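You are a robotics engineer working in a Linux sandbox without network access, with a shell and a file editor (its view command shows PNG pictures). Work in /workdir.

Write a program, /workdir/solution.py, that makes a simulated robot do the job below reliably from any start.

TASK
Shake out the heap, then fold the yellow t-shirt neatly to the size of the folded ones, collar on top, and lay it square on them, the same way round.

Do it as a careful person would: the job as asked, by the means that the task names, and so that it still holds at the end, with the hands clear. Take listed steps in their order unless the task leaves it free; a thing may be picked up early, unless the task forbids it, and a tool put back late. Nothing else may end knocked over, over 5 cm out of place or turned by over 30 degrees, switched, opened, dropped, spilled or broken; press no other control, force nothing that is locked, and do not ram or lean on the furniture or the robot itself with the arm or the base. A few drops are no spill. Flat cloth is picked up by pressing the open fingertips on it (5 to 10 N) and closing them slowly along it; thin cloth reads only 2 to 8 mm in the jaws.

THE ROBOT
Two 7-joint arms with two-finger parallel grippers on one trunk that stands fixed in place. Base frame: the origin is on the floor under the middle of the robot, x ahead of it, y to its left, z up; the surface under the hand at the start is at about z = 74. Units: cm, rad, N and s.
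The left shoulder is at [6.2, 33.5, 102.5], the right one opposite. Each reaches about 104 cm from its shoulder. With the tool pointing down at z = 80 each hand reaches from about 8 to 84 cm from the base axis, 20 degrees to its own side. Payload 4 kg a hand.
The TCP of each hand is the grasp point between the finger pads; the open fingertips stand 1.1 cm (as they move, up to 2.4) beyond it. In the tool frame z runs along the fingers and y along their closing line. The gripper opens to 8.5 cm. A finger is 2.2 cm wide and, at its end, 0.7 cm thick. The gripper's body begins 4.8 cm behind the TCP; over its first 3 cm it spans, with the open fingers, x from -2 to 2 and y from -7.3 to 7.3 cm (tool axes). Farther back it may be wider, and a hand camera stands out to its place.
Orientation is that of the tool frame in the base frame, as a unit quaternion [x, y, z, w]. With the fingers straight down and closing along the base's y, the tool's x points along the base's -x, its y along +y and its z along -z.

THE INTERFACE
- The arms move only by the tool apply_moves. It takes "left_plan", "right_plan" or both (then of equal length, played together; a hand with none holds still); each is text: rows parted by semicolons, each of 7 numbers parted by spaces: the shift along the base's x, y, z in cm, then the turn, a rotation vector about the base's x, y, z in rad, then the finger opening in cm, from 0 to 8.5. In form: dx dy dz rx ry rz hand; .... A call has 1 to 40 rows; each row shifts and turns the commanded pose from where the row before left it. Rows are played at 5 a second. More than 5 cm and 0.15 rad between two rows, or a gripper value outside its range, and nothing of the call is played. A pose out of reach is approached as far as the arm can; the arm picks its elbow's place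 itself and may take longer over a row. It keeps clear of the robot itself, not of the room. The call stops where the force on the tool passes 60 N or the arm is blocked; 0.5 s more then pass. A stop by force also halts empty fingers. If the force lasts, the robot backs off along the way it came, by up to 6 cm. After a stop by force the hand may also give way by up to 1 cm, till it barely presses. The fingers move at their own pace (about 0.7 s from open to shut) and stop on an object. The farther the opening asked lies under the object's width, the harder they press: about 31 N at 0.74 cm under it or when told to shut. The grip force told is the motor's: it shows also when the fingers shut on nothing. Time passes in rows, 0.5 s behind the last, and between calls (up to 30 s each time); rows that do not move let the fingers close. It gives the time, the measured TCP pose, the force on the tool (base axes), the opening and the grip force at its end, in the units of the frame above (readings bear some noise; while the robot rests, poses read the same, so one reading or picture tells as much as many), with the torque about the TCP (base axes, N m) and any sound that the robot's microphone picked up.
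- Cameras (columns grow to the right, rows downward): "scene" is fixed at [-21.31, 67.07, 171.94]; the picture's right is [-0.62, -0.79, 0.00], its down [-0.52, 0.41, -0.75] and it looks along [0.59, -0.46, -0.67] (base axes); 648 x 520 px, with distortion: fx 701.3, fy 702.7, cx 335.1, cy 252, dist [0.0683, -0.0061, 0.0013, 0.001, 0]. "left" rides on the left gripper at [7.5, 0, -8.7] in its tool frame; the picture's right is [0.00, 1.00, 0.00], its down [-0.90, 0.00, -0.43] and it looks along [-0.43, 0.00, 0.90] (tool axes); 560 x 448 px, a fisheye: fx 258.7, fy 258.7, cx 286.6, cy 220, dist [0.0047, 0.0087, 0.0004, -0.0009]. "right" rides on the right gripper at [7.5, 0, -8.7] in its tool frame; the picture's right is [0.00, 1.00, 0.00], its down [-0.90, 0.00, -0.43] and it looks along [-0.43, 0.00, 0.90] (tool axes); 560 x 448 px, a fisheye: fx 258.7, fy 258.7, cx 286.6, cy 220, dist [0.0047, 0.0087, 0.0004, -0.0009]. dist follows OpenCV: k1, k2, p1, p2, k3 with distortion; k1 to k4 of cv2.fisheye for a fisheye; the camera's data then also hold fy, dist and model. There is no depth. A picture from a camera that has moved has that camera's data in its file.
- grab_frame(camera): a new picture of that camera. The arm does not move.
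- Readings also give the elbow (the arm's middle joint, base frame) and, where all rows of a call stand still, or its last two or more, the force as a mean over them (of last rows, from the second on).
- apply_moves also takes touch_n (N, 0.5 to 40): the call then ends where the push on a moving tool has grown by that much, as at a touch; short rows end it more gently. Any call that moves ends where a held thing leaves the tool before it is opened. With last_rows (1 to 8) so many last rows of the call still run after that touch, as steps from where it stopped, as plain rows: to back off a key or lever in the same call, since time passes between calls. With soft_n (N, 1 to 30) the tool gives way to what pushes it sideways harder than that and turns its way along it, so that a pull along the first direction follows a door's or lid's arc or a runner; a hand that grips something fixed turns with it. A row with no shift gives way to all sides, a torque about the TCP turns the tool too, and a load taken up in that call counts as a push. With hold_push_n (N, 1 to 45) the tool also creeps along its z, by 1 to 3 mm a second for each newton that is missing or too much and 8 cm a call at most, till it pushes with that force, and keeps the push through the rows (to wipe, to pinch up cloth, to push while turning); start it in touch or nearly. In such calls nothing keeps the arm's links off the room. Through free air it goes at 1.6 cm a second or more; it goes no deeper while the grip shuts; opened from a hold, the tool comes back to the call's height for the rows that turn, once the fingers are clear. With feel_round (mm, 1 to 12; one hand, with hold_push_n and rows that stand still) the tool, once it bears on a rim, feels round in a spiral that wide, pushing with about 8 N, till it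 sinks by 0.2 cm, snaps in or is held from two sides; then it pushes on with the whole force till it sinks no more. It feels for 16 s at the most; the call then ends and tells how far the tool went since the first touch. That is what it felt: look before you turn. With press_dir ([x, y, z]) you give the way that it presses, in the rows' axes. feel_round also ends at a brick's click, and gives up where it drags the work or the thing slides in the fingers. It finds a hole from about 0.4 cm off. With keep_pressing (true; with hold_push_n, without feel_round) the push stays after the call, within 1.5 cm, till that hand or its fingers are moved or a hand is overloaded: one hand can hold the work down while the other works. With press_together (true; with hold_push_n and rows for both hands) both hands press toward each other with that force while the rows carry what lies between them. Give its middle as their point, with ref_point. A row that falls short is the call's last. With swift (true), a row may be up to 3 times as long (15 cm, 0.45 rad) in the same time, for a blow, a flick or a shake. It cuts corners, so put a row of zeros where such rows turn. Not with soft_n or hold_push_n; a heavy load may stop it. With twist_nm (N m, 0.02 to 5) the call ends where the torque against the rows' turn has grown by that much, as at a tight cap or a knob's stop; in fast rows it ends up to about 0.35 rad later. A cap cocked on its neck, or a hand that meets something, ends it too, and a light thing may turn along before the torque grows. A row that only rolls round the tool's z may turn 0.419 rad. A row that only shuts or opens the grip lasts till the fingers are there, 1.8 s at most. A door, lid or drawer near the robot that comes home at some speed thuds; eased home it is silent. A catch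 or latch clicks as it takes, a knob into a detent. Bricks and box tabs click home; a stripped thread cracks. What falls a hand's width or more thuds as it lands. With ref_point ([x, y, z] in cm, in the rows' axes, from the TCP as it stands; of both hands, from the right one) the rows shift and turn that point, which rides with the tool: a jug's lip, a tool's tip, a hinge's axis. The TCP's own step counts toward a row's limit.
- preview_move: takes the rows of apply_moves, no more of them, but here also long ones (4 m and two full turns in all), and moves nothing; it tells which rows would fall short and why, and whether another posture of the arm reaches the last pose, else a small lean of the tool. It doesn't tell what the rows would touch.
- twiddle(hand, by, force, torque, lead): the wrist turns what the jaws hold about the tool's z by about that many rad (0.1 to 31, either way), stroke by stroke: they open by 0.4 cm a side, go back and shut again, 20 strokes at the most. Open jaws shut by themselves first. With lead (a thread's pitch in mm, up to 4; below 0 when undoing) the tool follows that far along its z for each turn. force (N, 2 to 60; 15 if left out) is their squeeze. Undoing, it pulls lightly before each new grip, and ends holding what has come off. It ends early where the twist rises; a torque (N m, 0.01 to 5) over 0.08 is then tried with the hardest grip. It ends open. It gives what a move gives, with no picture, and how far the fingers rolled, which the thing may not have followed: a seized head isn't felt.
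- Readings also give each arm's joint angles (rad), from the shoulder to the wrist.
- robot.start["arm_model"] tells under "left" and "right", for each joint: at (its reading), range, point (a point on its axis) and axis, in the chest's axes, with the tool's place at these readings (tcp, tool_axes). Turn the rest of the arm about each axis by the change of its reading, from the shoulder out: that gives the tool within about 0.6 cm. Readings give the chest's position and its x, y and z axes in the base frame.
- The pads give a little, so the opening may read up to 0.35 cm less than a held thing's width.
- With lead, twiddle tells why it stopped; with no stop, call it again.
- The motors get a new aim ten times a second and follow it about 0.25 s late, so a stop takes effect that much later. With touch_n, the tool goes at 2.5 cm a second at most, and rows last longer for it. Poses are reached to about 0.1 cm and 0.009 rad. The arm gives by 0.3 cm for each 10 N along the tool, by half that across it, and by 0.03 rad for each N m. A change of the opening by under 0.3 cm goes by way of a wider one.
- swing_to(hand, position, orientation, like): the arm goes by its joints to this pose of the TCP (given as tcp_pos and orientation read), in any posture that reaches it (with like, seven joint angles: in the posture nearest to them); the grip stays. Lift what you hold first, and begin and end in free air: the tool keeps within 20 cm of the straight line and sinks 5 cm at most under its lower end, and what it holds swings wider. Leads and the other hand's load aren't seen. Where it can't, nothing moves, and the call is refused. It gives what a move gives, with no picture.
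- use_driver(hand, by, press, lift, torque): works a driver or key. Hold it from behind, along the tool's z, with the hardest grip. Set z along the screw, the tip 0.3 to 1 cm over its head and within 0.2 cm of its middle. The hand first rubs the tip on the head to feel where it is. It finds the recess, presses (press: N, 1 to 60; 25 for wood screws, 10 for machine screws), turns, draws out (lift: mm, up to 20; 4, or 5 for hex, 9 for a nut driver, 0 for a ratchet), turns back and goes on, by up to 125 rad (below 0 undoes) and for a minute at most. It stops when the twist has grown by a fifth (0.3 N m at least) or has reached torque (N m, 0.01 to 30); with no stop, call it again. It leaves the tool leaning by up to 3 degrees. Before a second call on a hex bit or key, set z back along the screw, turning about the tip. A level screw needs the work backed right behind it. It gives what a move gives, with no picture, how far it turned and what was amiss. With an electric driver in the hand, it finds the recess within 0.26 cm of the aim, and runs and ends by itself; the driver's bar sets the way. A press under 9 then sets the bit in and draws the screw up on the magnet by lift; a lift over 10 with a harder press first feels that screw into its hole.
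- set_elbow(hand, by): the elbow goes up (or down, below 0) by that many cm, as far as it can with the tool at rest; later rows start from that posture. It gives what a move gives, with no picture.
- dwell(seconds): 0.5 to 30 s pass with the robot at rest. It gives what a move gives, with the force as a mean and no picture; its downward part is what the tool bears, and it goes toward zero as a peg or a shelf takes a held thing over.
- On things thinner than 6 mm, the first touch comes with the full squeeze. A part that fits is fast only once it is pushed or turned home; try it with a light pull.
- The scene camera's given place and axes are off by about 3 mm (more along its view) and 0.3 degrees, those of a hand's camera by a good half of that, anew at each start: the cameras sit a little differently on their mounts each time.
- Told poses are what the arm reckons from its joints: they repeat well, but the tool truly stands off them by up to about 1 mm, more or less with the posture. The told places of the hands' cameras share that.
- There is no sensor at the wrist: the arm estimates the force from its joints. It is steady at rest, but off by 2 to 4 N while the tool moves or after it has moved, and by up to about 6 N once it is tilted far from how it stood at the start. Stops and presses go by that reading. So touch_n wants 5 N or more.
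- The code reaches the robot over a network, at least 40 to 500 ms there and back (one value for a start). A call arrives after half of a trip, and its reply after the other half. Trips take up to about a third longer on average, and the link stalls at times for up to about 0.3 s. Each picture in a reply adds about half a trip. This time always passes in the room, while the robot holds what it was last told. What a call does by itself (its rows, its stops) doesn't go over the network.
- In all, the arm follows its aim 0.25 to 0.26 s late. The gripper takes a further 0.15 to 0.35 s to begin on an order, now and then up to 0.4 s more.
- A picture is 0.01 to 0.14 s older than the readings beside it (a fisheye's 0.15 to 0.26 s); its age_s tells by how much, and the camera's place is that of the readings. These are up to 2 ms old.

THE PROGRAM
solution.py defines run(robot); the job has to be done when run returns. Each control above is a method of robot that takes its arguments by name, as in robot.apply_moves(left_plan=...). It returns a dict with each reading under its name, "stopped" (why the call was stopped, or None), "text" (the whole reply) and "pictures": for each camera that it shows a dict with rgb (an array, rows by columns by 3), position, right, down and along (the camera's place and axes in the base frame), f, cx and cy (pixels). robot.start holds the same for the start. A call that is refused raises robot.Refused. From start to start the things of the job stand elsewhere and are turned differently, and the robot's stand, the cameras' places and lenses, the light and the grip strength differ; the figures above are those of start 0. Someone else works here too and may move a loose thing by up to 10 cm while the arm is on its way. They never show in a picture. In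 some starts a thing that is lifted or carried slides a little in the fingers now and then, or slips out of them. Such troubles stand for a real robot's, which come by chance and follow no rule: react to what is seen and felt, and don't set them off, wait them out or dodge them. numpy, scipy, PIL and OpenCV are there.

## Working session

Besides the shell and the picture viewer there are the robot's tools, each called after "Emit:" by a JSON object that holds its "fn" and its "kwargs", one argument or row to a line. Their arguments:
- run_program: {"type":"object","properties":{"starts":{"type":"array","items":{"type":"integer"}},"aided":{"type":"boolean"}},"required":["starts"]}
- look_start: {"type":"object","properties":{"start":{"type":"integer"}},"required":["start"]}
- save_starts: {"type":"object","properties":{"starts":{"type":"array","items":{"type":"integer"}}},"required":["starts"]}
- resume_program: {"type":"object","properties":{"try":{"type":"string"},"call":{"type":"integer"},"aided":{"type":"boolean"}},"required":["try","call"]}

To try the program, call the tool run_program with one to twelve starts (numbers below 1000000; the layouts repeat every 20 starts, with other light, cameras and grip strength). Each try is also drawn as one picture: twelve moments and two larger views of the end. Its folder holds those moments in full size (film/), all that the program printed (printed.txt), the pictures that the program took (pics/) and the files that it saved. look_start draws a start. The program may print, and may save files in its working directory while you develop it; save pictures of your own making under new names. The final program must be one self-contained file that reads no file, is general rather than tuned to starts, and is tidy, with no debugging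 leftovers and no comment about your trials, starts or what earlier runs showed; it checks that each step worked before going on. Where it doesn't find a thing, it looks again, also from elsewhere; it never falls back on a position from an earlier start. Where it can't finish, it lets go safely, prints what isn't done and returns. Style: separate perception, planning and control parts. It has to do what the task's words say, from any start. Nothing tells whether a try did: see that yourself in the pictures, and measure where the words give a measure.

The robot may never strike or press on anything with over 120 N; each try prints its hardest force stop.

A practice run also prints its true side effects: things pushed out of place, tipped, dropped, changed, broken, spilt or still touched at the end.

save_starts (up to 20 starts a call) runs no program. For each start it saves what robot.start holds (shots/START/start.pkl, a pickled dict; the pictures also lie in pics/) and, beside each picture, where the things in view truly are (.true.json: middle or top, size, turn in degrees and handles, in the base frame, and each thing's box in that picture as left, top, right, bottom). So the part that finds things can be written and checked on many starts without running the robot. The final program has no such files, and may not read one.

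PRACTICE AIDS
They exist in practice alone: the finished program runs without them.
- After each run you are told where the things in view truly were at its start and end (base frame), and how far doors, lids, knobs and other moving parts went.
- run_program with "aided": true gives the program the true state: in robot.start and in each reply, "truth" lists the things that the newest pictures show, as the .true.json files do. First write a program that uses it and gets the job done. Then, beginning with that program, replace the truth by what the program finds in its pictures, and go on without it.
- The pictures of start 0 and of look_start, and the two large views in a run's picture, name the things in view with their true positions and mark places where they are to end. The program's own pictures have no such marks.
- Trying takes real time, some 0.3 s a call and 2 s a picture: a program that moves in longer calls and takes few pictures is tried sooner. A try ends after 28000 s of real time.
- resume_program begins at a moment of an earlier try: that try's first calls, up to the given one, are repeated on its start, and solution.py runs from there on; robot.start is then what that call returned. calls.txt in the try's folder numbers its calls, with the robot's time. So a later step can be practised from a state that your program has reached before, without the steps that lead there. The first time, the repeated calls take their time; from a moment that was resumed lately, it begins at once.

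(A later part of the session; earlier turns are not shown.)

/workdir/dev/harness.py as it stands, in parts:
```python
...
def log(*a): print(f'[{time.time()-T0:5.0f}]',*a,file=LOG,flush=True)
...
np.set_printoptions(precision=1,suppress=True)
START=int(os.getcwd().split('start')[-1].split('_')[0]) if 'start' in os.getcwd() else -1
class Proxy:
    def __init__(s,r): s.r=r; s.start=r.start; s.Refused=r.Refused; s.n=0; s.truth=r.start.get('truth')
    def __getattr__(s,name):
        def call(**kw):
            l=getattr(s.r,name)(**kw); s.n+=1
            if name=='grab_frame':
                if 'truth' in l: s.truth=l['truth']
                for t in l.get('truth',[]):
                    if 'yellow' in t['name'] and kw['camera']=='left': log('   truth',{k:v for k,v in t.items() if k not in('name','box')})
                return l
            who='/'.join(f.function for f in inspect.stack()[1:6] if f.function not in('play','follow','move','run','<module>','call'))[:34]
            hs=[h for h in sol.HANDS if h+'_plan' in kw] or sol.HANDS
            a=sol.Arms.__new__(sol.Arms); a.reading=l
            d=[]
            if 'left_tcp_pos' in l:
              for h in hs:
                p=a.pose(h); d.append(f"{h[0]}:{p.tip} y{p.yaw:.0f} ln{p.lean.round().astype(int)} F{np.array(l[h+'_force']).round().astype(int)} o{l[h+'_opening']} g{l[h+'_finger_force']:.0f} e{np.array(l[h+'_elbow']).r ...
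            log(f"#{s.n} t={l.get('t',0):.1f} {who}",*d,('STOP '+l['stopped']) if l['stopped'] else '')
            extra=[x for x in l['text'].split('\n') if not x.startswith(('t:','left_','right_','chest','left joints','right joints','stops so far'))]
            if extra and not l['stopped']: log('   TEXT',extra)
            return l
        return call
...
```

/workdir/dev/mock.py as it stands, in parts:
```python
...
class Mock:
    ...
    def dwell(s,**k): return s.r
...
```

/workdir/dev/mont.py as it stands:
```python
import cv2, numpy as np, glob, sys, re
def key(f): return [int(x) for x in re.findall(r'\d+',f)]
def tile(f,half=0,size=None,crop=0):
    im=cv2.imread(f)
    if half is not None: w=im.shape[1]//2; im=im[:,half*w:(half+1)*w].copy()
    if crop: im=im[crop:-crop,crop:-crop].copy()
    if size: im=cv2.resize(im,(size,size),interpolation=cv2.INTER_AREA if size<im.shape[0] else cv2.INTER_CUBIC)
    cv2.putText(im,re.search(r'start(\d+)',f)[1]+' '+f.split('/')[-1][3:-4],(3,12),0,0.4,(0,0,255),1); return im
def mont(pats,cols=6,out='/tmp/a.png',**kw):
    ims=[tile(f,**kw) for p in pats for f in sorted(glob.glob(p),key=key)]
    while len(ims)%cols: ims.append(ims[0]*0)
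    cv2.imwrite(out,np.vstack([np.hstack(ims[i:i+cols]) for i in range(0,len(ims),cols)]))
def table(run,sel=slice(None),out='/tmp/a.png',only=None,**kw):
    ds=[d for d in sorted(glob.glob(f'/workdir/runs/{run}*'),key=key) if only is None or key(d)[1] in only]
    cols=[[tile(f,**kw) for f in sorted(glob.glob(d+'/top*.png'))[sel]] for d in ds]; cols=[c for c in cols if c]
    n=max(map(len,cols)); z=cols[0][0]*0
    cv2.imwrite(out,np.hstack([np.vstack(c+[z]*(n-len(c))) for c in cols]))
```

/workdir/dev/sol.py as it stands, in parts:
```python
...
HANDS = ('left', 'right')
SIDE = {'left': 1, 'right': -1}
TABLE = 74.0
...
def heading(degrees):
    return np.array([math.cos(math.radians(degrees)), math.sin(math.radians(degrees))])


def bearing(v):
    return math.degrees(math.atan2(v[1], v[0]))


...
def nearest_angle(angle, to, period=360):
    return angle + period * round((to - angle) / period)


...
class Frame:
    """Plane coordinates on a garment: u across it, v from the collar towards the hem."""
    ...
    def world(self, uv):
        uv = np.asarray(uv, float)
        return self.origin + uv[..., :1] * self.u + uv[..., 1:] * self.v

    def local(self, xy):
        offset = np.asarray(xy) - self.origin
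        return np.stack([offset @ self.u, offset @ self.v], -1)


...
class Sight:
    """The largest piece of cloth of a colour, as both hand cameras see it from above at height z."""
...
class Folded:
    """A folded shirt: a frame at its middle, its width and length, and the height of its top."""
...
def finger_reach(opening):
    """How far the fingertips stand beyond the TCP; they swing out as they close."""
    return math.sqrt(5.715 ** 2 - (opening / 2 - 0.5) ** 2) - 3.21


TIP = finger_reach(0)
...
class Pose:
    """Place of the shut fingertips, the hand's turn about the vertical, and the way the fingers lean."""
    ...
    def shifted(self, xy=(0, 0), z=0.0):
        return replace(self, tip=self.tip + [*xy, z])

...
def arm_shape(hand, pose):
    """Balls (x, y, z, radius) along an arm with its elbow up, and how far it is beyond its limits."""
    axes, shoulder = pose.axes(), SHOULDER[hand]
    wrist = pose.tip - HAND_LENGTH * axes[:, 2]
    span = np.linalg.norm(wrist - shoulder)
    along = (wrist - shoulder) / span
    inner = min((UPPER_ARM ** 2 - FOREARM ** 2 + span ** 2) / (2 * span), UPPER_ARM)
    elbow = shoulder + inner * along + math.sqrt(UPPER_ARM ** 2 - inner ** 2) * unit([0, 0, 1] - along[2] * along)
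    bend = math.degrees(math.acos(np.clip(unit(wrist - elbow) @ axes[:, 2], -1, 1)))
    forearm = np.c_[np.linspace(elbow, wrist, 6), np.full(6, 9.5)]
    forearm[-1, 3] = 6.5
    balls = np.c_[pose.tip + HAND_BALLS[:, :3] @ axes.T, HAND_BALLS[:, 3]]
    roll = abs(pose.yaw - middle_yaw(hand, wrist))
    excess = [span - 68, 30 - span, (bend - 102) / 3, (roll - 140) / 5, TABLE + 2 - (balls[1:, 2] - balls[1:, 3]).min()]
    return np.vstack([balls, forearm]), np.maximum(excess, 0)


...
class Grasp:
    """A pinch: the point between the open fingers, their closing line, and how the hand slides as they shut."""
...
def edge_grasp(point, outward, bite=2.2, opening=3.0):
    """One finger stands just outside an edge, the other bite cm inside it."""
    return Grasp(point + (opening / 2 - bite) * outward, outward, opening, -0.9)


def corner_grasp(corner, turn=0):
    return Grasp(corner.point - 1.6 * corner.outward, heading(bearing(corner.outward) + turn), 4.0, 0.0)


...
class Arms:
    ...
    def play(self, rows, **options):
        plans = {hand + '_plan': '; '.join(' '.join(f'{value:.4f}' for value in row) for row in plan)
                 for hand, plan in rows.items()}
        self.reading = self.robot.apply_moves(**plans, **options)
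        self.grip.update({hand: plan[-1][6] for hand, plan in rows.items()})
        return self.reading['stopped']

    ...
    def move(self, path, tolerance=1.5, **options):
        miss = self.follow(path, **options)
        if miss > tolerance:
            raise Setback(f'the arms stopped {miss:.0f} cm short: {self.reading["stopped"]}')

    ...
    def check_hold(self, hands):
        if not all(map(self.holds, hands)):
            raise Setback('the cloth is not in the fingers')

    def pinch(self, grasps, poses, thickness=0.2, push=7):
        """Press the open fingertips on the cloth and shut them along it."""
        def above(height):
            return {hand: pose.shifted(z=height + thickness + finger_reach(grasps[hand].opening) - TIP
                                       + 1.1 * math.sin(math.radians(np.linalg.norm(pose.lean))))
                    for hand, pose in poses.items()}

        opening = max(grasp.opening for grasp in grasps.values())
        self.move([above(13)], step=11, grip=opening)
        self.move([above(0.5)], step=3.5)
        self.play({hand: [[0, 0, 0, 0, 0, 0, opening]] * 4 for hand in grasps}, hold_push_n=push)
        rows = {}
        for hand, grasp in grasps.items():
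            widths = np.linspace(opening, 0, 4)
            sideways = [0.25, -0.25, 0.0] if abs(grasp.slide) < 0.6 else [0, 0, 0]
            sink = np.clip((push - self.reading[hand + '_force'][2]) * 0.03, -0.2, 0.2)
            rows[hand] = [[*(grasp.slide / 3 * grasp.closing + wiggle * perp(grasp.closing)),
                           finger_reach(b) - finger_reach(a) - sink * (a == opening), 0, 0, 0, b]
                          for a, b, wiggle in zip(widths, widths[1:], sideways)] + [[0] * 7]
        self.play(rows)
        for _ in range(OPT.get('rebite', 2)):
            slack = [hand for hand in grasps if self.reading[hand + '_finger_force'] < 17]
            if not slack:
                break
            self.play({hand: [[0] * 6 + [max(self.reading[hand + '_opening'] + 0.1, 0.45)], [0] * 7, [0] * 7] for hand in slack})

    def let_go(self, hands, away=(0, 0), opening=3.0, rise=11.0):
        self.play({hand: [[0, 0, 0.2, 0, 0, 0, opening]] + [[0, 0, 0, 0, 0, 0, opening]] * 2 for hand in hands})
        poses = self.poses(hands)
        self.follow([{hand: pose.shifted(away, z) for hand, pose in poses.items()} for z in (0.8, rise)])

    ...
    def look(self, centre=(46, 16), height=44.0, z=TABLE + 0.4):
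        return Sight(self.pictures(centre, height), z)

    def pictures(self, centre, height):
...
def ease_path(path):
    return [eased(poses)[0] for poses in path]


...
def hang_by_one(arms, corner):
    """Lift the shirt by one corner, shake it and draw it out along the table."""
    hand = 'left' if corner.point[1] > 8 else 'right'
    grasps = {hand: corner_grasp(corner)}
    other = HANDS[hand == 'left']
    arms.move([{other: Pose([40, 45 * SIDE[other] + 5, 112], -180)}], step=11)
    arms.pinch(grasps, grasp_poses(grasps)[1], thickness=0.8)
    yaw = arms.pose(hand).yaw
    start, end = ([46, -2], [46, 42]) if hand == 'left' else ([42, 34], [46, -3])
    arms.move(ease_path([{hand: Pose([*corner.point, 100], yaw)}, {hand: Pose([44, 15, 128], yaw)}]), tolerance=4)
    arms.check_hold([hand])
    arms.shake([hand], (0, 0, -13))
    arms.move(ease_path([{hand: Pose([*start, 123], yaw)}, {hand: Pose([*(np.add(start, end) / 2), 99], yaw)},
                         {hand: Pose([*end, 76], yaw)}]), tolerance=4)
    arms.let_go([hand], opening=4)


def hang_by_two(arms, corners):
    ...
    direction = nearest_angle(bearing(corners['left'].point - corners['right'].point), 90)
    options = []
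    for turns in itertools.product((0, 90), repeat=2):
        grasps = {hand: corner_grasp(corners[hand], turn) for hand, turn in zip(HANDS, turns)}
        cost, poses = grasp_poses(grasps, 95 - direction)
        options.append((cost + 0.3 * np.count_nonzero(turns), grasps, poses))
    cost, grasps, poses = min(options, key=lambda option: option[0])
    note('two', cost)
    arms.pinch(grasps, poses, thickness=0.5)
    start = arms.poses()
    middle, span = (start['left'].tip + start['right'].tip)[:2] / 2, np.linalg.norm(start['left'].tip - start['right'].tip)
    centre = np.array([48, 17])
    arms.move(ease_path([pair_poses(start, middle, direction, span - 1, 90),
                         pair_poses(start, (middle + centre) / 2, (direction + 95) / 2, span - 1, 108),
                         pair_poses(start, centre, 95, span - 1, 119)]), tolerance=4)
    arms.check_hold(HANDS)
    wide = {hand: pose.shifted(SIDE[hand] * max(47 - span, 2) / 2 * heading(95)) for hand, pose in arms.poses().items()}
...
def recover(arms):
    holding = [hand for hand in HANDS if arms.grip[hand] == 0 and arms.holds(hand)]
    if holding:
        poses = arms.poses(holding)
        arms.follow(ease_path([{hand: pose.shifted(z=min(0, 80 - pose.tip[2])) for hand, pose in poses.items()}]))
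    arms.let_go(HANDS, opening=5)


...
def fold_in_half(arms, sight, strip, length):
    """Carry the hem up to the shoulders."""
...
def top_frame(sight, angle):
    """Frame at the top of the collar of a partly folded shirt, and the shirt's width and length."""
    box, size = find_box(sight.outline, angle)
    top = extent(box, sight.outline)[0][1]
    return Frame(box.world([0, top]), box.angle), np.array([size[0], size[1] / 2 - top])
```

```bash
cd /workdir/dev; python3 -c "
from mont import *
table('007',slice(2,None),size=180,crop=10)
"; cd ../runs; cat > ../dev/lg.sh <<'E'
#!/bin/bash
cut -c8-${1:-250} | sed -e 's/ e\[[^]]*\]//g' -e 's/  */ /g' -e 's/\[ /[/g' -e 's/ \]/]/g' -e 's/np.float64//g' -e 's/array//g' -e 's/\(\.[0-9][0-9]\)[0-9]*/\1/g'
E
chmod +x ../dev/lg.sh; for s in 6 12 19 26 32 39 46 52 59 66 72 79; do echo == $s; grep -h 'TEXT\|SETBACK\|strip\|bundle\|Folded\|None \[' 007_start$s/log.txt | sed "s/\[{'name.*//" | ../dev/lg.sh; done; sed -n 5,20p 007_start12/log.txt | ../dev/lg.sh
```

```text
== 6
 TEXT ['left hand out of reach, approached as far as the arm can: row 9 (row 9: joint 1 at its end (1 is at the shoulder); short by 2.4 cm and 0.19 rad)']
== 12
 Folded(frame=Frame(origin=([44.4, -29.]), angle=(164.69)), size=([17.6, 19.2]), z=(78.85)) 
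 SETBACK the cloth is not in the fingers
 TEXT ['left hand out of reach, approached as far as the arm can: row 3 (row 3: joint 6 at its end (1 is at the shoulder); short by 1.0 cm and 0.0 rad)']
== 19
 Folded(frame=Frame(origin=([45.8, -27.8]), angle=(-165.87)), size=([17.7, 19.5]), z=(77.85)) 
 strip Frame(origin=([46.2, 36.3]), angle=(269.78)) [16.8 37.8]
 bundle Frame(origin=([46. , 35.8]), angle=(268.78)) [18.6 19.]
== 26
 None 
 TEXT ['right hand out of reach, approached as far as the arm can: row 11 (row 11: joint 4 at its end (1 is at the shoulder); short by 3.6 cm and 0.29 rad)']
 SETBACK the arms stopped 4 cm short: None
 TEXT ['right hand out of reach, approached as far as the arm can: row 2 (row 2: joint 4 at its end (1 is at the shoulder); short by 3.4 cm and 0.0 rad)']
== 32
 Folded(frame=Frame(origin=([44., -29.]), angle=(164.87)), size=([18. , 19.4]), z=(77.20)) 
 strip Frame(origin=([48.9, 35.]), angle=(265.22)) [16.4 37.8]
 bundle Frame(origin=([48.9, 34.6]), angle=(262.72)) [17.9 19.1]
== 39
 Folded(frame=Frame(origin=([45.8, -28.]), angle=(-165.35)), size=([17.7, 19.5]), z=(78.03)) 
 SETBACK the cloth is not in the fingers
 TEXT ['left hand out of reach, approached as far as the arm can: row 3 (row 3: joint 6 at its end (1 is at the shoulder); short by 1.4 cm and 0.0 rad)']
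== 46
 Folded(frame=Frame(origin=([41.3, -28.7]), angle=(153.82)), size=([17.8, 19.6]), z=(77.52)) 
 SETBACK the cloth is not in the fingers
 TEXT ['left hand out of reach, approached as far as the arm can: row 3 (row 3: joint 6 at its end (1 is at the shoulder); short by 1.4 cm and 0.0 rad)']
== 52
 Folded(frame=Frame(origin=([44.2, -29.]), angle=(164.94)), size=([18. , 19.6]), z=(77.86)) 
 SETBACK the cloth is not in the fingers
 TEXT ['left hand out of reach, approached as far as the arm can: row 3 (row 3: joint 6 at its end (1 is at the shoulder); short by 1.0 cm and 0.0 rad)']
== 59
 Folded(frame=Frame(origin=([45.9, -27.9]), angle=(-165.99)), size=([18.1, 19.6]), z=(77.22)) 
 TEXT ['right hand out of reach, approached as far as the arm can: row 11 (row 11: joint 4 at its end (1 is at the shoulder); short by 3.5 cm and 0.27 rad)']
 SETBACK the arms stopped 3 cm short: None
 TEXT ['right hand out of reach, approached as far as the arm can: row 2 (row 2: joint 4 at its end (1 is at the shoulder); short by 3.4 cm and 0.0 rad)']
== 66
 Folded(frame=Frame(origin=([41.2, -28.6]), angle=(154.84)), size=([18. , 19.6]), z=(77.72)) 
 strip Frame(origin=([50.9, 34.]), angle=(260.86)) [17.1 37.5]
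 bundle Frame(origin=([51.4, 33.4]), angle=(257.86)) [17.8 20.]
 TEXT ['right hand out of reach, approached as far as the arm can: row 2 (row 2: the arm would meet the other arm; short by 0.8 cm and 0.0 rad)']
 SETBACK the arms stopped 7 cm short: None
 TEXT ['right hand out of reach, approached as far as the arm can: row 3 (row 3: joint 4 at its end (1 is at the shoulder); short by 2.3 cm and 0.0 rad)']
== 72
 Folded(frame=Frame(origin=([44. , -29.2]), angle=(164.72)), size=([18. , 19.7]), z=(77.75)) 
 strip Frame(origin=([47.8, 35.6]), angle=(266.68)) [17.4 37.9]
 TEXT ['right hand out of reach, approached as far as the arm can: row 4 (row 4: the arm would meet the other arm; short by 1.8 cm and 0.03 rad)']
 SETBACK the arms stopped 2 cm short: None
== 79
 Folded(frame=Frame(origin=([45.6, -28.2]), angle=(-164.78)), size=([18. , 19.8]), z=(77.19)) 
 strip Frame(origin=([46.3, 35.6]), angle=(271.24)) [16.3 37.9]
 SETBACK the arms stopped 74 cm short: stopped in row 3 (left hand): the held thing left the tool; the commanded pose is now the measured one
 sight 1
 Folded(frame=Frame(origin=([44.4, -29.]), angle=(164.69)), size=([17.6, 19.2]), z=(78.85)) [{'name': 'folded pink t-shirt', 'centre': [44.1, -29.1, 77.0], 'size': [18.0, 19.9, 2.0], 'yaw':
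 >>> two 0.78
 #4 t=6.2 pinch/hang_by_two l:[42.2 20.6 87.5] y-159 ln[-7 -3] F[2 2 -1] o4.04 g0 r:[50.6 5.9 87.6] y-142 ln[9 7] F[0 0 2] o3.96 g0 
 #5 t=8.4 pinch/hang_by_two l:[42.2 20.5 75.] y-160 ln[-7 -2] F[1 2 3] o4.04 g0 r:[50.4 6.1 75.] y-142 ln[9 7] F[1 0 0] o3.96 g0 
 #6 t=9.8 pinch/hang_by_two/quick_flat l:[42.2 20.5 74.6] y-160 ln[-7 -3] F[0 2 4] o4.08 g0 r:[50.5 6.2 74.5] y-141 ln[9 7] F[1 -1 5] o4.0 g0 
 #7 t=16.4 pinch/hang_by_two/quick_flat l:[42.1 20.5 74.7] y-160 ln[-7 -3] F[0 2 -2] o0.12 g0 r:[50.6 6.3 74.5] y-142 ln[9 7] F[1 0 4] o0.28 g26 
 #8 t=18.6 pinch/hang_by_two/quick_flat l:[42.1 20.5 74.7] y-160 ln[-7 -3] F[0 2 -2] o0.0 g21 
 #9 t=21.6 hang_by_two/quick_flat l:[47.3 24.8 118.9] y-185 ln[4 -1] F[3 0 -2] o0.0 g22 r:[48.6 9.2 118.8] y-167 ln[14 14] F[-1 2 0] o0.28 g26 
 SETBACK the cloth is not in the fingers
 #10 t=24.1 recover r:[48.5 9.2 80.] y-167 ln[14 14] F[-1 1 2] o0.28 g25 
 #11 t=25.3 let_go/recover l:[47.3 24.9 119.1] y-185 ln[4 -1] F[3 1 0] o5.0 g0 r:[48.6 9.2 80.2] y-167 ln[14 14] F[0 0 1] o5.08 g0 
 #12 t=27.0 let_go/recover l:[47.3 24.7 125.8] y-185 ln[4 -1] F[2 1 -2] o5.0 g0 r:[48.6 9.2 87.9] y-167 ln[14 14] F[1 0 -1] o5.08 g0 
 TEXT ['left hand out of reach, approached as far as the arm can: row 3 (row 3: joint 6 at its end (1 is at the shoulder); short by 1.0 cm and 0.0 rad)']
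 #13 t=29.6 pictures l:[46.5 -10.8 110.] y-180 ln[6 -7] F[1 0 -1] o8.48 g0 r:[46.5 -38.8 109.9] y-180 ln[0 0] F[0 0 1] o8.53 g0 
 truth {'centre': [50.0, 10.2, 77.3], 'corners': [[44.1, 16.4, 78.1], [42.9, 3.2, 75.7], [57.0, 2.7, 75.8], [56.8, 13.8, 74.4]], 'top_z': 82.1, 'own_corners': [[46.9, 15.3, 74.1], [51.1, 7.6, 75.9], [49.2, 6.8, 80.5], [53.3, 8.0, 74.1]], 'l
```

View /tmp/a.png

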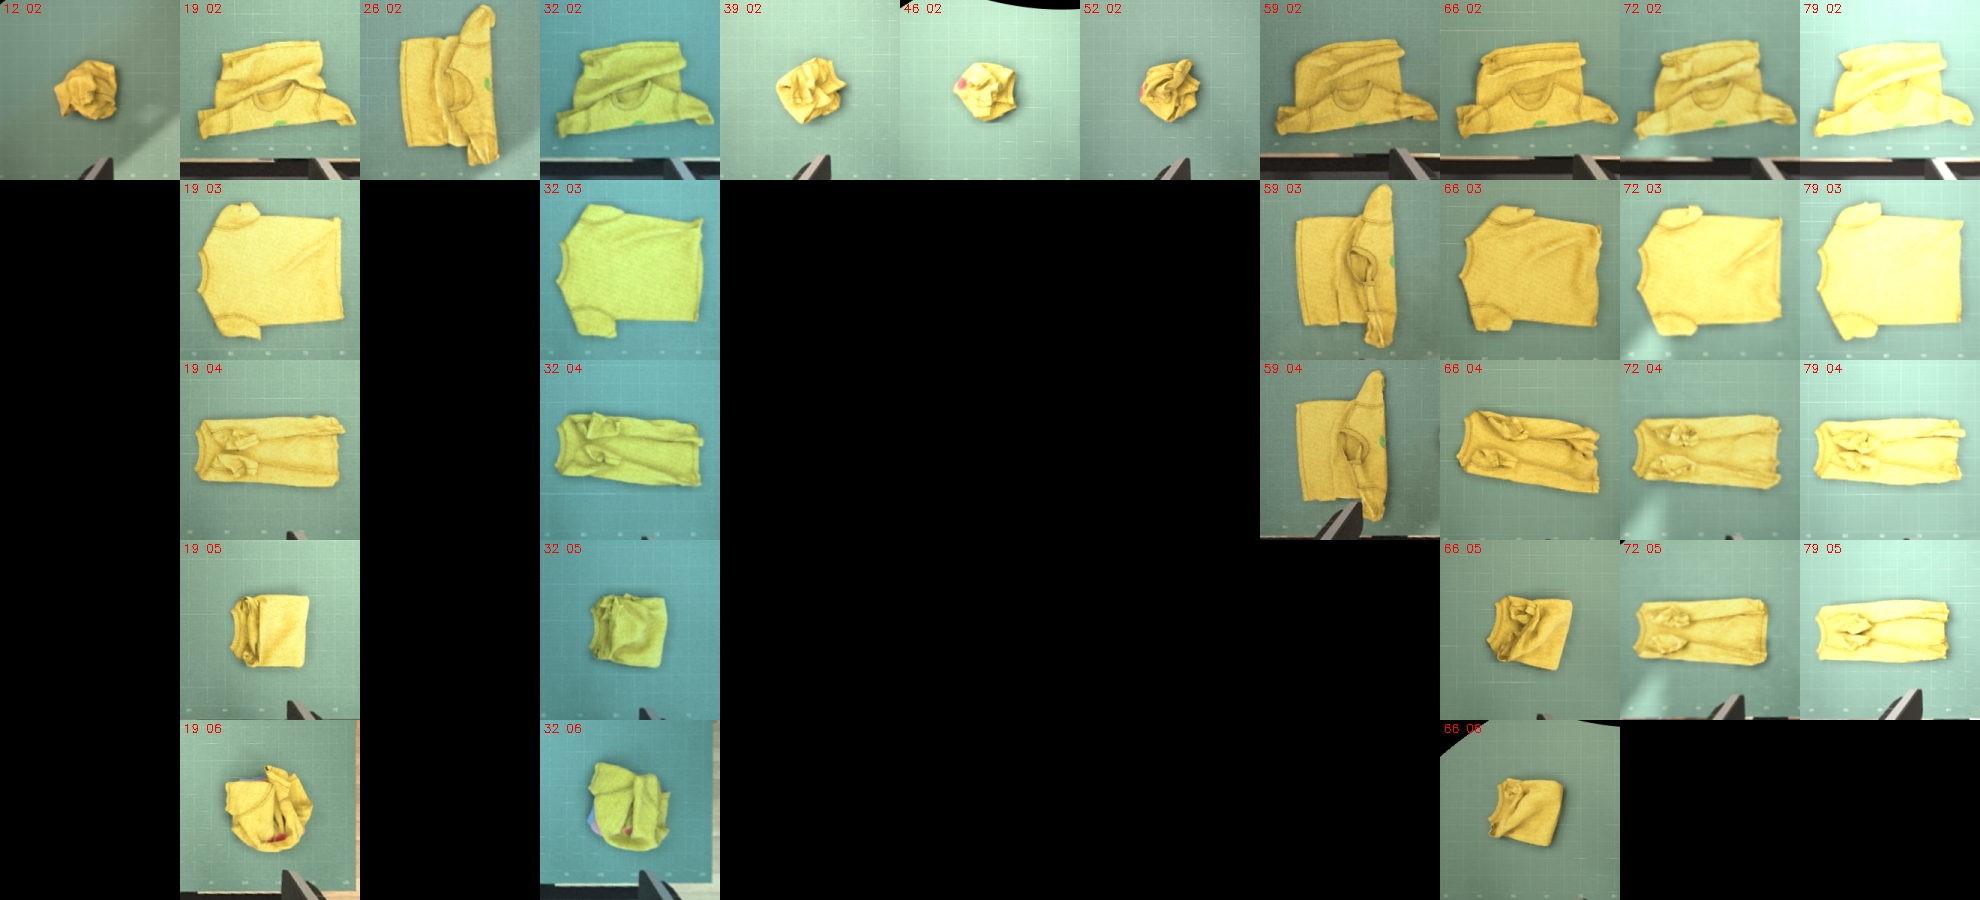

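```bash
cd /workdir/runs; ls 007_start19/film; sed -n '/strip/,$p' 007_start19/log.txt | grep -v 'truth\|sight' | ../dev/lg.sh; sed -n '/strip/,$p' 007_start72/log.txt | grep -v 'truth\|sight' | cut -c8-250 | head -5;  sed -n '/strip/,$p' 007_start79/log.txt | grep -v 'truth\|sight' | ../dev/lg.sh | head -7
```

```text
00_0s.png
01_19s.png
02_32s.png
03_46s.png
04_58s.png
05_68s.png
06_86s.png
07_100s.png
08_111s.png
09_127s.png
10_144s.png
11_156s.png
 strip Frame(origin=([46.2, 36.3]), angle=(269.78)) [16.8 37.8]
 #50 t=111.4 pinch/fold_in_half l:[52.3 -1.8 87.5] y-180 ln[-12 0] F[-2 0 -2] o3.53 g0 r:[39.8 -1.2 87.9] y-180 ln[27 0] F[1 1 -1] o3.53 g0 
 #51 t=113.1 pinch/fold_in_half l:[52.5 -1.7 75.3] y-180 ln[-12 0] F[-1 -1 -1] o3.53 g0 r:[39.7 -1.1 75.4] y-181 ln[27 0] F[0 0 0] o3.53 g0 
 #52 t=114.7 pinch/fold_in_half l:[52.2 -1.7 74.3] y-180 ln[-12 0] F[1 0 7] o3.56 g2 r:[40.1 -1.1 74.8] y-180 ln[27 0] F[-1 -1 4] o3.56 g0 
 #53 t=116.4 pinch/fold_in_half l:[52.3 -0.9 74.4] y-180 ln[-11 0] F[2 1 7] o0.2 g44 r:[40.2 -0.2 74.9] y-180 ln[27 0] F[0 -1 4] o0.32 g44 
 #54 t=120.5 fold_in_half l:[52.2 32.4 75.1] y-180 ln[-14 -5] F[-2 1 0] o0.2 g44 r:[39.8 31.8 75.3] y-180 ln[18 4] F[-1 1 -1] o0.32 g44 
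 #55 t=122.0 let_go/fold_in_half l:[52.2 32.3 75.3] y-180 ln[-14 -5] F[-2 1 -2] o3.01 g0 r:[39.8 31.8 75.5] y-180 ln[18 3] F[0 -1 -2] o3.04 g0 
 #56 t=123.7 let_go/fold_in_half l:[52.2 33.9 86.3] y-180 ln[-14 -5] F[-2 1 -3] o3.01 g0 r:[39.8 33.3 86.6] y-180 ln[18 3] F[0 0 -2] o3.04 g0 
 #57 t=126.2 pictures/look l:[49. 39.9 107.9] y-180 ln[0 0] F[1 1 -1] o8.51 g0 r:[49. 12.1 108.] y-180 ln[8 8] F[0 1 -1] o8.51 g0 
 bundle Frame(origin=([46. , 35.8]), angle=(268.78)) [18.6 19.]
 #60 t=128.5 l:[42. 52.1 112.] y-180 ln[0 0] F[0 0 -3] o8.51 g0 
 cost 0.24
 #61 t=130.1 pinch r:[45.6 17.8 87.8] y-181 ln[0 0] F[-1 0 -2] o4.52 g0 
 #62 t=131.8 pinch r:[45.5 17.8 75.1] y-181 ln[0 0] F[1 0 -2] o4.52 g0 
 #63 t=133.6 pinch/_run_code r:[45.6 18. 74.] y-181 ln[0 1] F[0 0 7] o4.55 g1 
 #64 t=136.1 pinch/_run_code r:[45.6 19. 74.3] y-181 ln[0 0] F[0 1 5] o0.72 g14 
 #65 t=139.4 pinch/_run_code r:[45.6 19.1 74.4] y-181 ln[0 0] F[0 0 0] o0.59 g30 
 #66 t=144.3 r:[61.2 -24.2 98.8] y-76 ln[0 0] F[0 2 -3] o0.56 g29 
 #67 t=147.5 r:[37.7 -29.7 79.2] y-75 ln[0 0] F[2 1 1] o0.56 g28 
 #68 t=149.5 let_go/_run_code r:[37.6 -29.8 79.3] y-75 ln[0 0] F[-2 1 -2] o3.56 g0 
 #69 t=151.9 let_go r:[36.3 -30.2 90.3] y-75 ln[0 0] F[-2 0 -2] o3.56 g0 
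 #70 t=155.3 pictures l:[47.9 -9.7 110.1] y-180 ln[6 -6] F[-3 -1 -1] o8.51 g0 r:[47.7 -37.7 110.] y-180 ln[0 0] F[0 -1 -3] o8.48 g0 
 strip Frame(origin=array([47.8, 35.6]), angle=np.float64(266.6870146580616)) [17.4 37.9]
 cost 4.2796994821106376
 #50 t=106.9 pinch l:[54.5 32.6 87.8] y-183 ln[0 0] F[ 1 -1  0] o4.03 g0 e[ 32  54 128] r:[41.3 33.6 89.6] y-183 ln[38 -2] F[-1  0  0] o4.03 g0 e[ 15   4 120] 
    TEXT ['right hand out of reach, approached as far as the arm can: row 4 (row 4: the arm would meet the other arm; short by 1.8 cm and 0.035 rad)']
 SETBACK the arms stopped 2 cm short: None
 strip Frame(origin=([46.3, 35.6]), angle=(271.24)) [16.3 37.9]
 cost 3.46
 #50 t=108.4 pinch l:[53.2 34.1 87.8] y-179 ln[0 0] F[-1 0 -1] o4.05 g0 r:[39.6 33.7 88.4] y-178 ln[30 1] F[1 1 2] o4.05 g0 
 #51 t=110.7 pinch l:[53.1 34.2 75.3] y-179 ln[0 0] F[0 0 0] o4.05 g0 r:[39.5 33.6 75.9] y-179 ln[30 0] F[1 2 0] o4.05 g0 
 #52 t=112.1 pinch/_run_code l:[53.1 34.2 74.2] y-179 ln[0 0] F[-1 0 2] o4.05 g0 r:[40.2 33.6 74.5] y-179 ln[30 0] F[-1 0 1] o4.05 g0 
 #53 t=114.3 pinch/_run_code l:[53.2 33.2 74.2] y-179 ln[0 0] F[0 2 0] o0.0 g29 r:[40.3 32.8 74.5] y-179 ln[30 0] F[1 1 2] o0.2 g42 
 #54 t=115.5 l:[53.3 31.2 79.] y-179 ln[-2 -3] F[-1 -2 3] o0.0 g30 r:[40.1 29.8 76.5] y-178 ln[27 3] F[2 0 -5] o0.2 g42 STOP stopped in row 3 (left hand): the held thing left the tool; the commanded pose is 
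```

View /workdir/runs/007_start19/film.png

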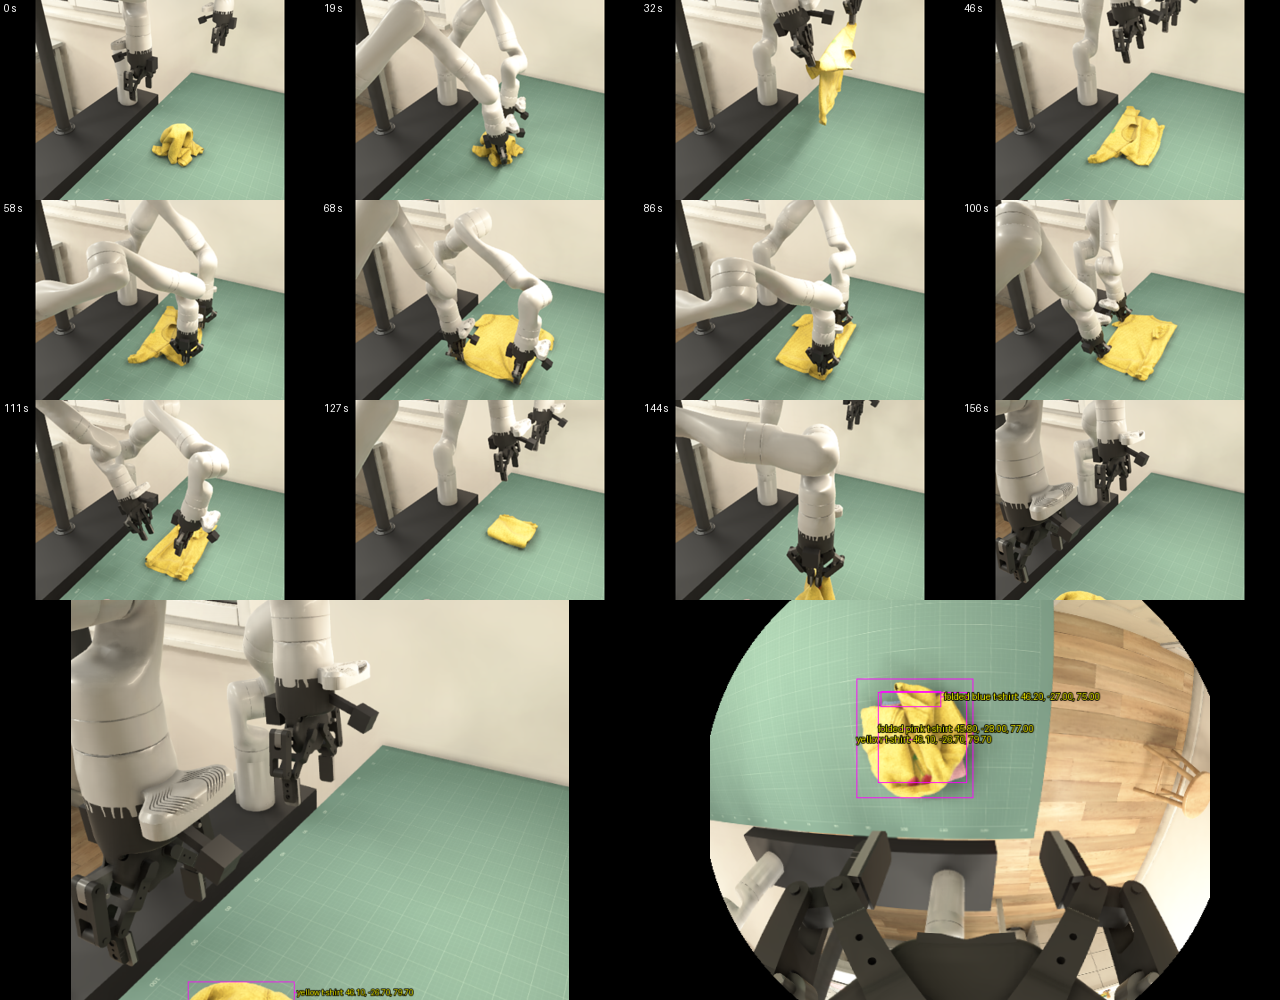

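```bash
cd /workdir/runs; cat > ../dev/pinches.py <<'E'
import re,glob,sys
for f in sorted(glob.glob(f'/workdir/runs/{sys.argv[1]}*/log.txt')):
    L=[l for l in open(f) if ' #' in l]; out=[]; i=0
    while i<len(L):
        if 'pinch' in L[i].split()[3:6].__str__():
            j=i
            while j<len(L) and ' pinch' in L[j]: j+=1
            if j==i: i+=1; continue
            d={}
            for l in L[i+3:j+1]:
                for h,z,fz,o,g in re.findall(r'([lr]):\[.*? ([\d.]+) *\] y.*?F\[ *-?\d+ +-?\d+ +(-?\d+)\] o([\d.]+) g(\d+)',l): d.setdefault(h,[f'{fz}N']).append(f'{o[1:]}/{g}')
            out.append(' '.join('>'.join(v[:-1]+([v[-1]] if abs(int(v[-1].split('/')[1])-int(v[-2].split('/')[1]))>3 else [])) for v in d.values() if len(v)>2)); i=j
        else: i+=1
    print(f.split('/')[-2][9:],' | '.join(out))
E
python3 ../dev/pinches.py 007
```

```text
12 -2N>.12/0>.0/21 4N>.28/26
19 3N>.23/14>.2/43 4N>.32/13>.29/44 | 7N>.23/44 6N>.29/8>.2/43 | 6N>.29/44 6N>.29/44 | 8N>.29/44 8N>.23/13>.2/44 | 7N>.2/44 4N>.32/44 | 5N>.72/14>.59/30
26 1N>.24/5>.19/22 6N>.41/7>.31/22 | 5N>.29/22 7N>.24/22 | 
32 1N>.24/10>.2/27 6N>.4/4>.29/26 | 7N>.36/27 6N>.24/27 | 5N>.32/26 7N>.43/8>.32/27 | 6N>.32/27 10N>.24/26 | 3N>.29/27 6N>.36/27
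39 0N>.08/0>.0/22 5N>.36/10>.32/26
46 1N>.0/0>.0/21 7N>.28/26
52 -1N>.0/0>.0/36 6N>.4/5>.29/45
59 2N>.26/10>.19/36 3N>.32/11>.29/36 | 2N>.26/35 6N>.29/35 | 
6 
66 2N>.3/9>.18/40 5N>.41/6>.22/41 | 6N>.41/38 7N>.22/41 | 7N>.41/40 7N>.18/40 | 7N>.22/41 5N>.22/40 | 4N>.3/8>.18/41 5N>.18/41 | 
72 -1N>.27/14>.23/30 2N>.42/5>.27/30 | 9N>.27/16>.23/30 5N>.3/9>.23/30 | 7N>.3/30 6N>.53/10>.34/30 | 8N>.19/30 6N>.19/30 | 
79 0N>.24/18 5N>.41/5>.27/42 | 6N>.36/42 8N>.27/11>.24/42 | 5N>.27/42 8N>.27/42 | 4N>.27/42 8N>.32/10>.24/42 | 0N>.0/29 2N>.2/42
```

```bash
cd /workdir/dev; python3 - <<'E'
s=open('sol.py').read()
s=s.replace('''    forearm = np.c_[np.linspace(elbow, wrist, 6), np.full(6, 9.5)]
    forearm[-1, 3] = 6.5
''','''    links = np.c_[np.r_[np.linspace(shoulder, elbow, 7)[:-1], np.linspace(elbow, wrist, 6)], np.full(12, 7.0)]
''').replace("np.vstack([balls, forearm])","np.vstack([balls, links])")
a=s.index("    def pinch("); b=s.index("    def let_go(")
s=s[:a]+'''    def pinch(self, grasps, poses, push=7):
        """Press the open fingertips on the cloth and shut them along it."""
        opening = max(grasp.opening for grasp in grasps.values())

        def above(height):
            return {hand: pose.shifted(z=height + finger_reach(opening) - TIP
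                                       + 1.1 * math.sin(math.radians(np.linalg.norm(pose.lean))))
                    for hand, pose in poses.items()}

        self.move([above(13)], step=11, grip=opening)
        self.move([above(1.5), above(0.15)], step=3.9)
        self.play({hand: [[0] * 6 + [opening]] * 4 for hand in grasps}, hold_push_n=push)
        rows = {}
        for hand, grasp in grasps.items():
            widths = np.linspace(opening, 0, 4)
            sink = np.clip((push - self.reading[hand + '_force'][2]) * 0.03, -0.2, 0.2)
            rows[hand] = [[*(grasp.slide / 3 * grasp.closing), finger_reach(b) - finger_reach(a) - sink * (a == opening),
                           0, 0, 0, b] for a, b in zip(widths, widths[1:])] + [[0] * 7]
        self.play(rows)
        for _ in range(2):
            slack = [hand for hand in grasps if self.reading[hand + '_finger_force'] < 18]
            if slack:
                self.play({hand: [[0] * 6 + [max(self.reading[hand + '_opening'] + 0.1, 0.45)], [0] * 7, [0] * 7]
                           for hand in slack})

'''+s[b:]
s=s.replace(", thickness=0.8)",")").replace(", thickness=0.5)",")")
s=s.replace("Grasp(corner.point - 1.6 * corner.outward, heading(bearing(corner.outward) + turn), 4.0, 0.0)","Grasp(corner.point - 1.6 * corner.outward, heading(bearing(corner.outward) + turn), 4.0, -1.0)")
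open('sol.py','w').write(s)
s=open('harness.py').read()
s=s.replace("START=int(os.getcwd().split('start')[-1].split('_')[0]) if 'start' in os.getcwd() else -1","""import re
START=int(re.search(r'start(\\d+)',os.getcwd())[1]) if 'start' in os.getcwd() else -1
def claim():
    for i in range(99):
        try: os.mkdir(f'/workdir/dev/claim/{i}'); return i
        except FileExistsError: pass""")
s=s.replace("""            if name=='grab_frame':""","""            if name=='preview_move': log('PREVIEW',l if OPT_ALL else l['text']); s.n-=0; return l
            if name=='grab_frame':""").replace("class Proxy:","OPT_ALL=False\nclass Proxy:")
s=s.replace("if extra and not l['stopped']","if any(extra) and not l['stopped']")
open('harness.py','w').write(s)
E
rm -rf claim; mkdir claim
cat > /workdir/solution.py <<'E'
import sys
sys.path.insert(0,'/workdir/dev')
from harness import *
import harness
from sol import *
A=np.array
def run(robot):
    k=claim(); TR=[4,3,2][k%3]; log('variant',k,TR,list(robot.start))
    R=Proxy(robot); R.start=R.dwell(seconds=.5); arms=Arms(R)
    pile=Folded(Frame(A([45.8,-27.9]),195),A([17.8,19.6]),78.05)
    harness.OPT_ALL=True
    R.preview_move(left_plan='0 0 -10 0 0 0 8; 0 -30 0 0 0 0 8; 60 0 0 0 0 0 8',right_plan='0 0 -10 0 0 0 8; 0 0 0 0 0 0 8; 0 0 0 0 0 0 8')
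    R.preview_move(left_plan='0 0 -10 0 0 0 8',right_plan='0 0 -10 0 0 0 8')
    try:
        sight=arms.look((47,18),38,TABLE+.7); B,size=top_frame(sight,-90); log('strip',B,size)
        if TR<4:
            fold_in_half(arms,sight,B,18.9 if TR==3 else 19.3)
            sight=arms.look((47,26),34,TABLE+1); B,size=top_frame(sight,B.angle); log('bundle',B,size)
        L=size[1]; P=pile.frame; turn=nearest_angle(P.angle-B.angle-180,90)
        edge=B.local(sight.outline)
        if TR==2:
            grasps={h:edge_grasp(B.world([SIDE[h]*6.8,edge[abs(edge[:,0]-SIDE[h]*6.8)<1,1].max()]),heading(B.angle+(-30 if h=='left' else 0)*0),3.2,4) for h in HANDS}
            grasps['left']=edge_grasp(B.world([size[0]/2,L-2]),B.u,3.2,4); grasps['right']=edge_grasp(B.world([-size[0]/2,L-2]),-B.u,3.2,4)
            yaws={'left':B.angle-180,'right':B.angle}; yaws={'left':nearest_angle(B.angle,-270,180),'right':nearest_angle(B.angle,-270,180)}
            leans={'left':(0,-15),'right':(0,22)}; grasps['right']=edge_grasp(B.world([-6.8,L]),B.v,3.2,4); yaws['right']=nearest_angle(B.angle+90,-180,180); leans['right']=(20,0)
        else:
            grasps={h:edge_grasp(B.world([SIDE[h]*6.8,edge[abs(edge[:,0]-SIDE[h]*6.8)<1,1].min()]),heading(B.angle+180-(30 if h=='left' else 0)),3.4,4) for h in HANDS}
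            yaws={h:nearest_angle(bearing(g.closing)-90,-190,180) for h,g in grasps.items()}
            leans={'left':14*heading(yaws['left']),'right':-18*heading(yaws['right'])}
        poses={h:Pose([*g.point,TABLE],yaws[h],leans[h]) for h,g in grasps.items()}
        arms.pinch(grasps,poses,push=8); hands=HANDS; arms.check_hold(HANDS)
        start=arms.poses(hands); hang=L-1.5
        F=Frame(B.world([0,L-1.5 if TR<3 else 3.5]),B.angle)
        def at(c,share,z,lean=(0,0)):
            G=Frame(A(c,float),B.angle+share*turn)
            return {h:Pose([*G.world([F.local(p.tip[:2])[0],0]),z],p.yaw+share*turn,lean) for h,p in start.items()}
        on=lambda s,z,lean=0: at(P.world([0,-s]),1,pile.z+z,-lean*P.v)
        mid=B.world([0,L/2]); H=pile.size[1]/2+.2
        if TR<3:
            path=[at((F.origin+mid)/2,0,TABLE+10),at(mid,0,TABLE+hang+4),at([52,5],.5,pile.z+hang+5),on(16,hang+4)]
            lay=[on(15,hang-2),on(5,hang-7),on(-4,6),on(-H+2.5,2.2),on(-H+1.5,1.3)]; away=1.5*P.v
        elif TR==3:
            hang=L-4
            path=[at((F.origin+mid)/2,0,TABLE+10),at(mid,0,TABLE+hang+4),at([46,5],.5,pile.z+hang+5),on(-9,hang+4)]
            lay=[on(-10,hang+.5),on(-6,hang-2),on(1,6),on(H-5,2.2),on(H-3.8,1.3)]; away=-1.5*P.v
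        else:
            hang=L-4
            path=[at(B.world([0,10]),0,TABLE+18),at(mid,0,TABLE+hang+4),at([48,3],.5,pile.z+hang+3),on(7,hang+3)]
            lay=[on(7,hang),on(-8,hang-15),on(-8,13),on(-4,11),on(1,6),on(H-5,2.2),on(H-3.8,1.3)]; away=-1.5*P.v
        arms.move(ease_path(path),tolerance=3); arms.check_hold(hands)
        for p in ease_path(lay): arms.move([p],step=3.5)
        arms.let_go(hands,away=away,opening=3.5)
    except Setback as e:
        log('SETBACK',e); recover(arms)
    Sight(arms.pictures(pile.frame.origin+[0,4],36),pile.z+1)
E
cat > /tmp/t.py <<'E'
import sys,glob,os; sys.path[:0]=['/workdir/dev','/workdir']
os.makedirs(f'/tmp/m/x_start19',exist_ok=True); os.chdir(f'/tmp/m/x_start19'); open('log.txt','w')
from mock import *; from geo import load
Mock.preview_move=lambda s,**k: {'text':''}
import solution
for i in range(3): solution.run(Mock([sight('007_start19',4),sight('007_start19',5)]))
E
python3 /tmp/t.py; cat /tmp/m/x_start19/log.txt | ./lg.sh | sed -e 's/F\[[^]]*\]//g' -e 's/ o[0-9.]* g[0-9]*//g' | grep -v 'let_go\|look\|pictures\|sight\|PREV\|dwell\|fold_in' | awk 'NR%2==0'; rm -rf claim; mkdir claim
```

```text
 #1 t=0.0 l:[45.5 29.8 103.4] y-360 ln[0 0]  r:[44.8 -10.5 107.9] y-0 ln[0 0]  
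 #7 t=4.6 pinch l:[52.2 33.9 87.1] y-210 ln[-12 7]  r:[39.3 34.3 87.2] y-180 ln[18 0]  
 #9 t=7.6 pinch l:[52.2 33.9 74.2] y-210 ln[-12 7]  r:[39.3 34.3 74.3] y-180 ln[18 0]  
 #11 t=14.6 l:[51.1 -20.6 114.8] y-105 ln[15 -25]  r:[54.3 -32.7 114.9] y-75 ln[1 11]  
 #13 t=17.6 l:[36.6 -24.5 96.9] y-105 ln[3 -16]  r:[39.8 -36.5 96.9] y-75 ln[-3 17]  
 #15 t=19.8 l:[40.5 -23.5 89.] y-105 ln[3 -16]  r:[43.7 -35.5 89.] y-75 ln[-3 17]  
 #17 t=22.2 l:[49.2 -21.1 80.3] y-105 ln[3 -16]  r:[52.4 -33.2 80.2] y-75 ln[-3 17]  
 variant 1 3 ['stopped', 'text', 't', 'left_tcp_pos', 'left_orientation', 'left_force', 'left_moment', 'left_opening', 'left_finger_force', 'left_joint angles', 'left_elbow', 'right_tcp_pos', 'right_orientation', 'right_force', 'right_moment',
 strip Frame(origin=([46.1, 36.3]), angle=(-90.0)) [16.8 37.8]
 #17 t=18.4 pinch l:[52.1 33.9 87.1] y-211 ln[-12 7]  r:[39.2 33.9 87.2] y-182 ln[18 0]  
 #19 t=21.4 pinch l:[52.1 33.9 74.2] y-211 ln[-12 7]  r:[39.2 33.9 74.3] y-182 ln[18 0]  
 #21 t=27.6 l:[35.6 -24.8 97.1] y-105 ln[3 -16]  r:[38.9 -36.8 97.1] y-75 ln[-3 17]  
 #23 t=29.8 l:[38.5 -24. 91.1] y-105 ln[3 -16]  r:[41.8 -36. 91.1] y-75 ln[-3 17]  
 #25 t=32.2 l:[49.2 -21.1 80.2] y-105 ln[3 -16]  r:[52.4 -33.2 80.2] y-75 ln[-3 17]  
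 variant 2 2 ['stopped', 'text', 't', 'left_tcp_pos', 'left_orientation', 'left_force', 'left_moment', 'left_opening', 'left_finger_force', 'left_joint angles', 'left_elbow', 'right_tcp_pos', 'right_orientation', 'right_force', 'right_moment',
 strip Frame(origin=([46.1, 36.3]), angle=(-90.0)) [16.8 37.8]
 #17 t=18.8 pinch l:[53.7 18.6 87.1] y-272 ln[0 -15]  r:[38.8 18.2 87.2] y-181 ln[20 0]  
 #19 t=21.8 pinch l:[53.7 18.6 74.3] y-272 ln[0 -15]  r:[38.8 18.2 74.3] y-182 ln[20 0]  
 #21 t=28.2 l:[59.4 -16.8 99.6] y-165 ln[12 -16]  r:[63. -30.3 99.6] y-75 ln[-6 15]  
 #23 t=30.8 l:[48.8 -19.6 88.6] y-165 ln[2 -9]  r:[52.4 -33.2 88.6] y-75 ln[-5 20]  
 #25 t=33.2 l:[36.7 -22.9 80.3] y-165 ln[2 -9]  r:[40.3 -36.4 80.3] y-75 ln[-5 20]  
```

Emit:
{"fn": "resume_program", "kwargs": {
  "try": "007_start19",
  "call": 49,
  "aided": true
}}

```text
start 19: the program ran to its end; ended at 147 s after 23 calls; force stops 0; side effects: none; picture: runs/008_start19/film.png
truly, at the start (base frame, cm): yellow t-shirt middle [44.8, 12.4, 77.4], its own corners (two of the hem, then the upper outer ends) [[35.2, 9.3, 74.3], [44.4, 8.9, 74.1], [51.7, 5.2, 74.4], [41.4, 22.0, 74.1]], the middle of its top edge [54.3, 16.5, 75.1], 23% lying open; folded pink t-shirt middle [45.8, -28.0, 77.0], turned -75.0 degrees; folded blue t-shirt middle [46.2, -27.0, 75.0], turned -78.0 degrees
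truly, at the end (base frame, cm): yellow t-shirt middle [47.9, -25.7, 79.3], its own corners (two of the hem, then the upper outer ends) [[57.8, -19.2, 74.3], [56.6, -28.1, 77.1], [45.7, -35.9, 80.0], [43.7, -23.8, 79.2]], the middle of its top edge [52.9, -24.3, 80.7], 26% lying open; folded pink t-shirt middle [45.8, -28.0, 77.0], turned -75.0 degrees
```

Emit:
{"fn": "resume_program", "kwargs": {
  "try": "007_start19",
  "call": 49,
  "aided": true
}}

```text
start 19: the program ran to its end; ended at 161 s after 31 calls; force stops 0; side effects: none; picture: runs/009_start19/film.png
truly, at the start (base frame, cm): yellow t-shirt middle [44.8, 12.4, 77.4], its own corners (two of the hem, then the upper outer ends) [[35.2, 9.3, 74.3], [44.4, 8.9, 74.1], [51.7, 5.2, 74.4], [41.4, 22.0, 74.1]], the middle of its top edge [54.3, 16.5, 75.1], 23% lying open; folded pink t-shirt middle [45.8, -28.0, 77.0], turned -75.0 degrees; folded blue t-shirt middle [46.2, -27.0, 75.0], turned -78.0 degrees
truly, at the end (base frame, cm): yellow t-shirt middle [42.1, -21.9, 78.0], its own corners (two of the hem, then the upper outer ends) [[51.9, -21.4, 79.1], [55.6, -33.5, 79.7], [32.9, -20.3, 76.8], [42.2, -16.7, 76.4]], the middle of its top edge [34.2, -10.9, 74.2], 39% lying open; folded pink t-shirt middle [45.8, -28.0, 77.0], turned -75.0 degrees; folded blue t-shirt middle [46.2, -27.0, 75.0], turned -78.0 degrees
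```

Emit:
{"fn": "resume_program", "kwargs": {
  "try": "007_start19",
  "call": 49,
  "aided": true
}}

```text
start 19: the program ran to its end; ended at 163 s after 31 calls; force stops 0; side effects: none; picture: runs/010_start19/film.png
truly, at the start (base frame, cm): yellow t-shirt middle [44.8, 12.4, 77.4], its own corners (two of the hem, then the upper outer ends) [[35.2, 9.3, 74.3], [44.4, 8.9, 74.1], [51.7, 5.2, 74.4], [41.4, 22.0, 74.1]], the middle of its top edge [54.3, 16.5, 75.1], 23% lying open; folded pink t-shirt middle [45.8, -28.0, 77.0], turned -75.0 degrees; folded blue t-shirt middle [46.2, -27.0, 75.0], turned -78.0 degrees
truly, at the end (base frame, cm): yellow t-shirt middle [44.2, -27.8, 79.2], its own corners (two of the hem, then the upper outer ends) [[44.4, -17.2, 76.1], [53.1, -33.7, 78.7], [47.8, -33.1, 79.4], [48.3, -21.6, 79.3]], the middle of its top edge [56.1, -28.5, 78.2], 34% lying open; folded pink t-shirt middle [45.8, -28.0, 77.0], turned -75.0 degrees; folded blue t-shirt middle [46.2, -27.0, 75.0], turned -78.0 degrees
```

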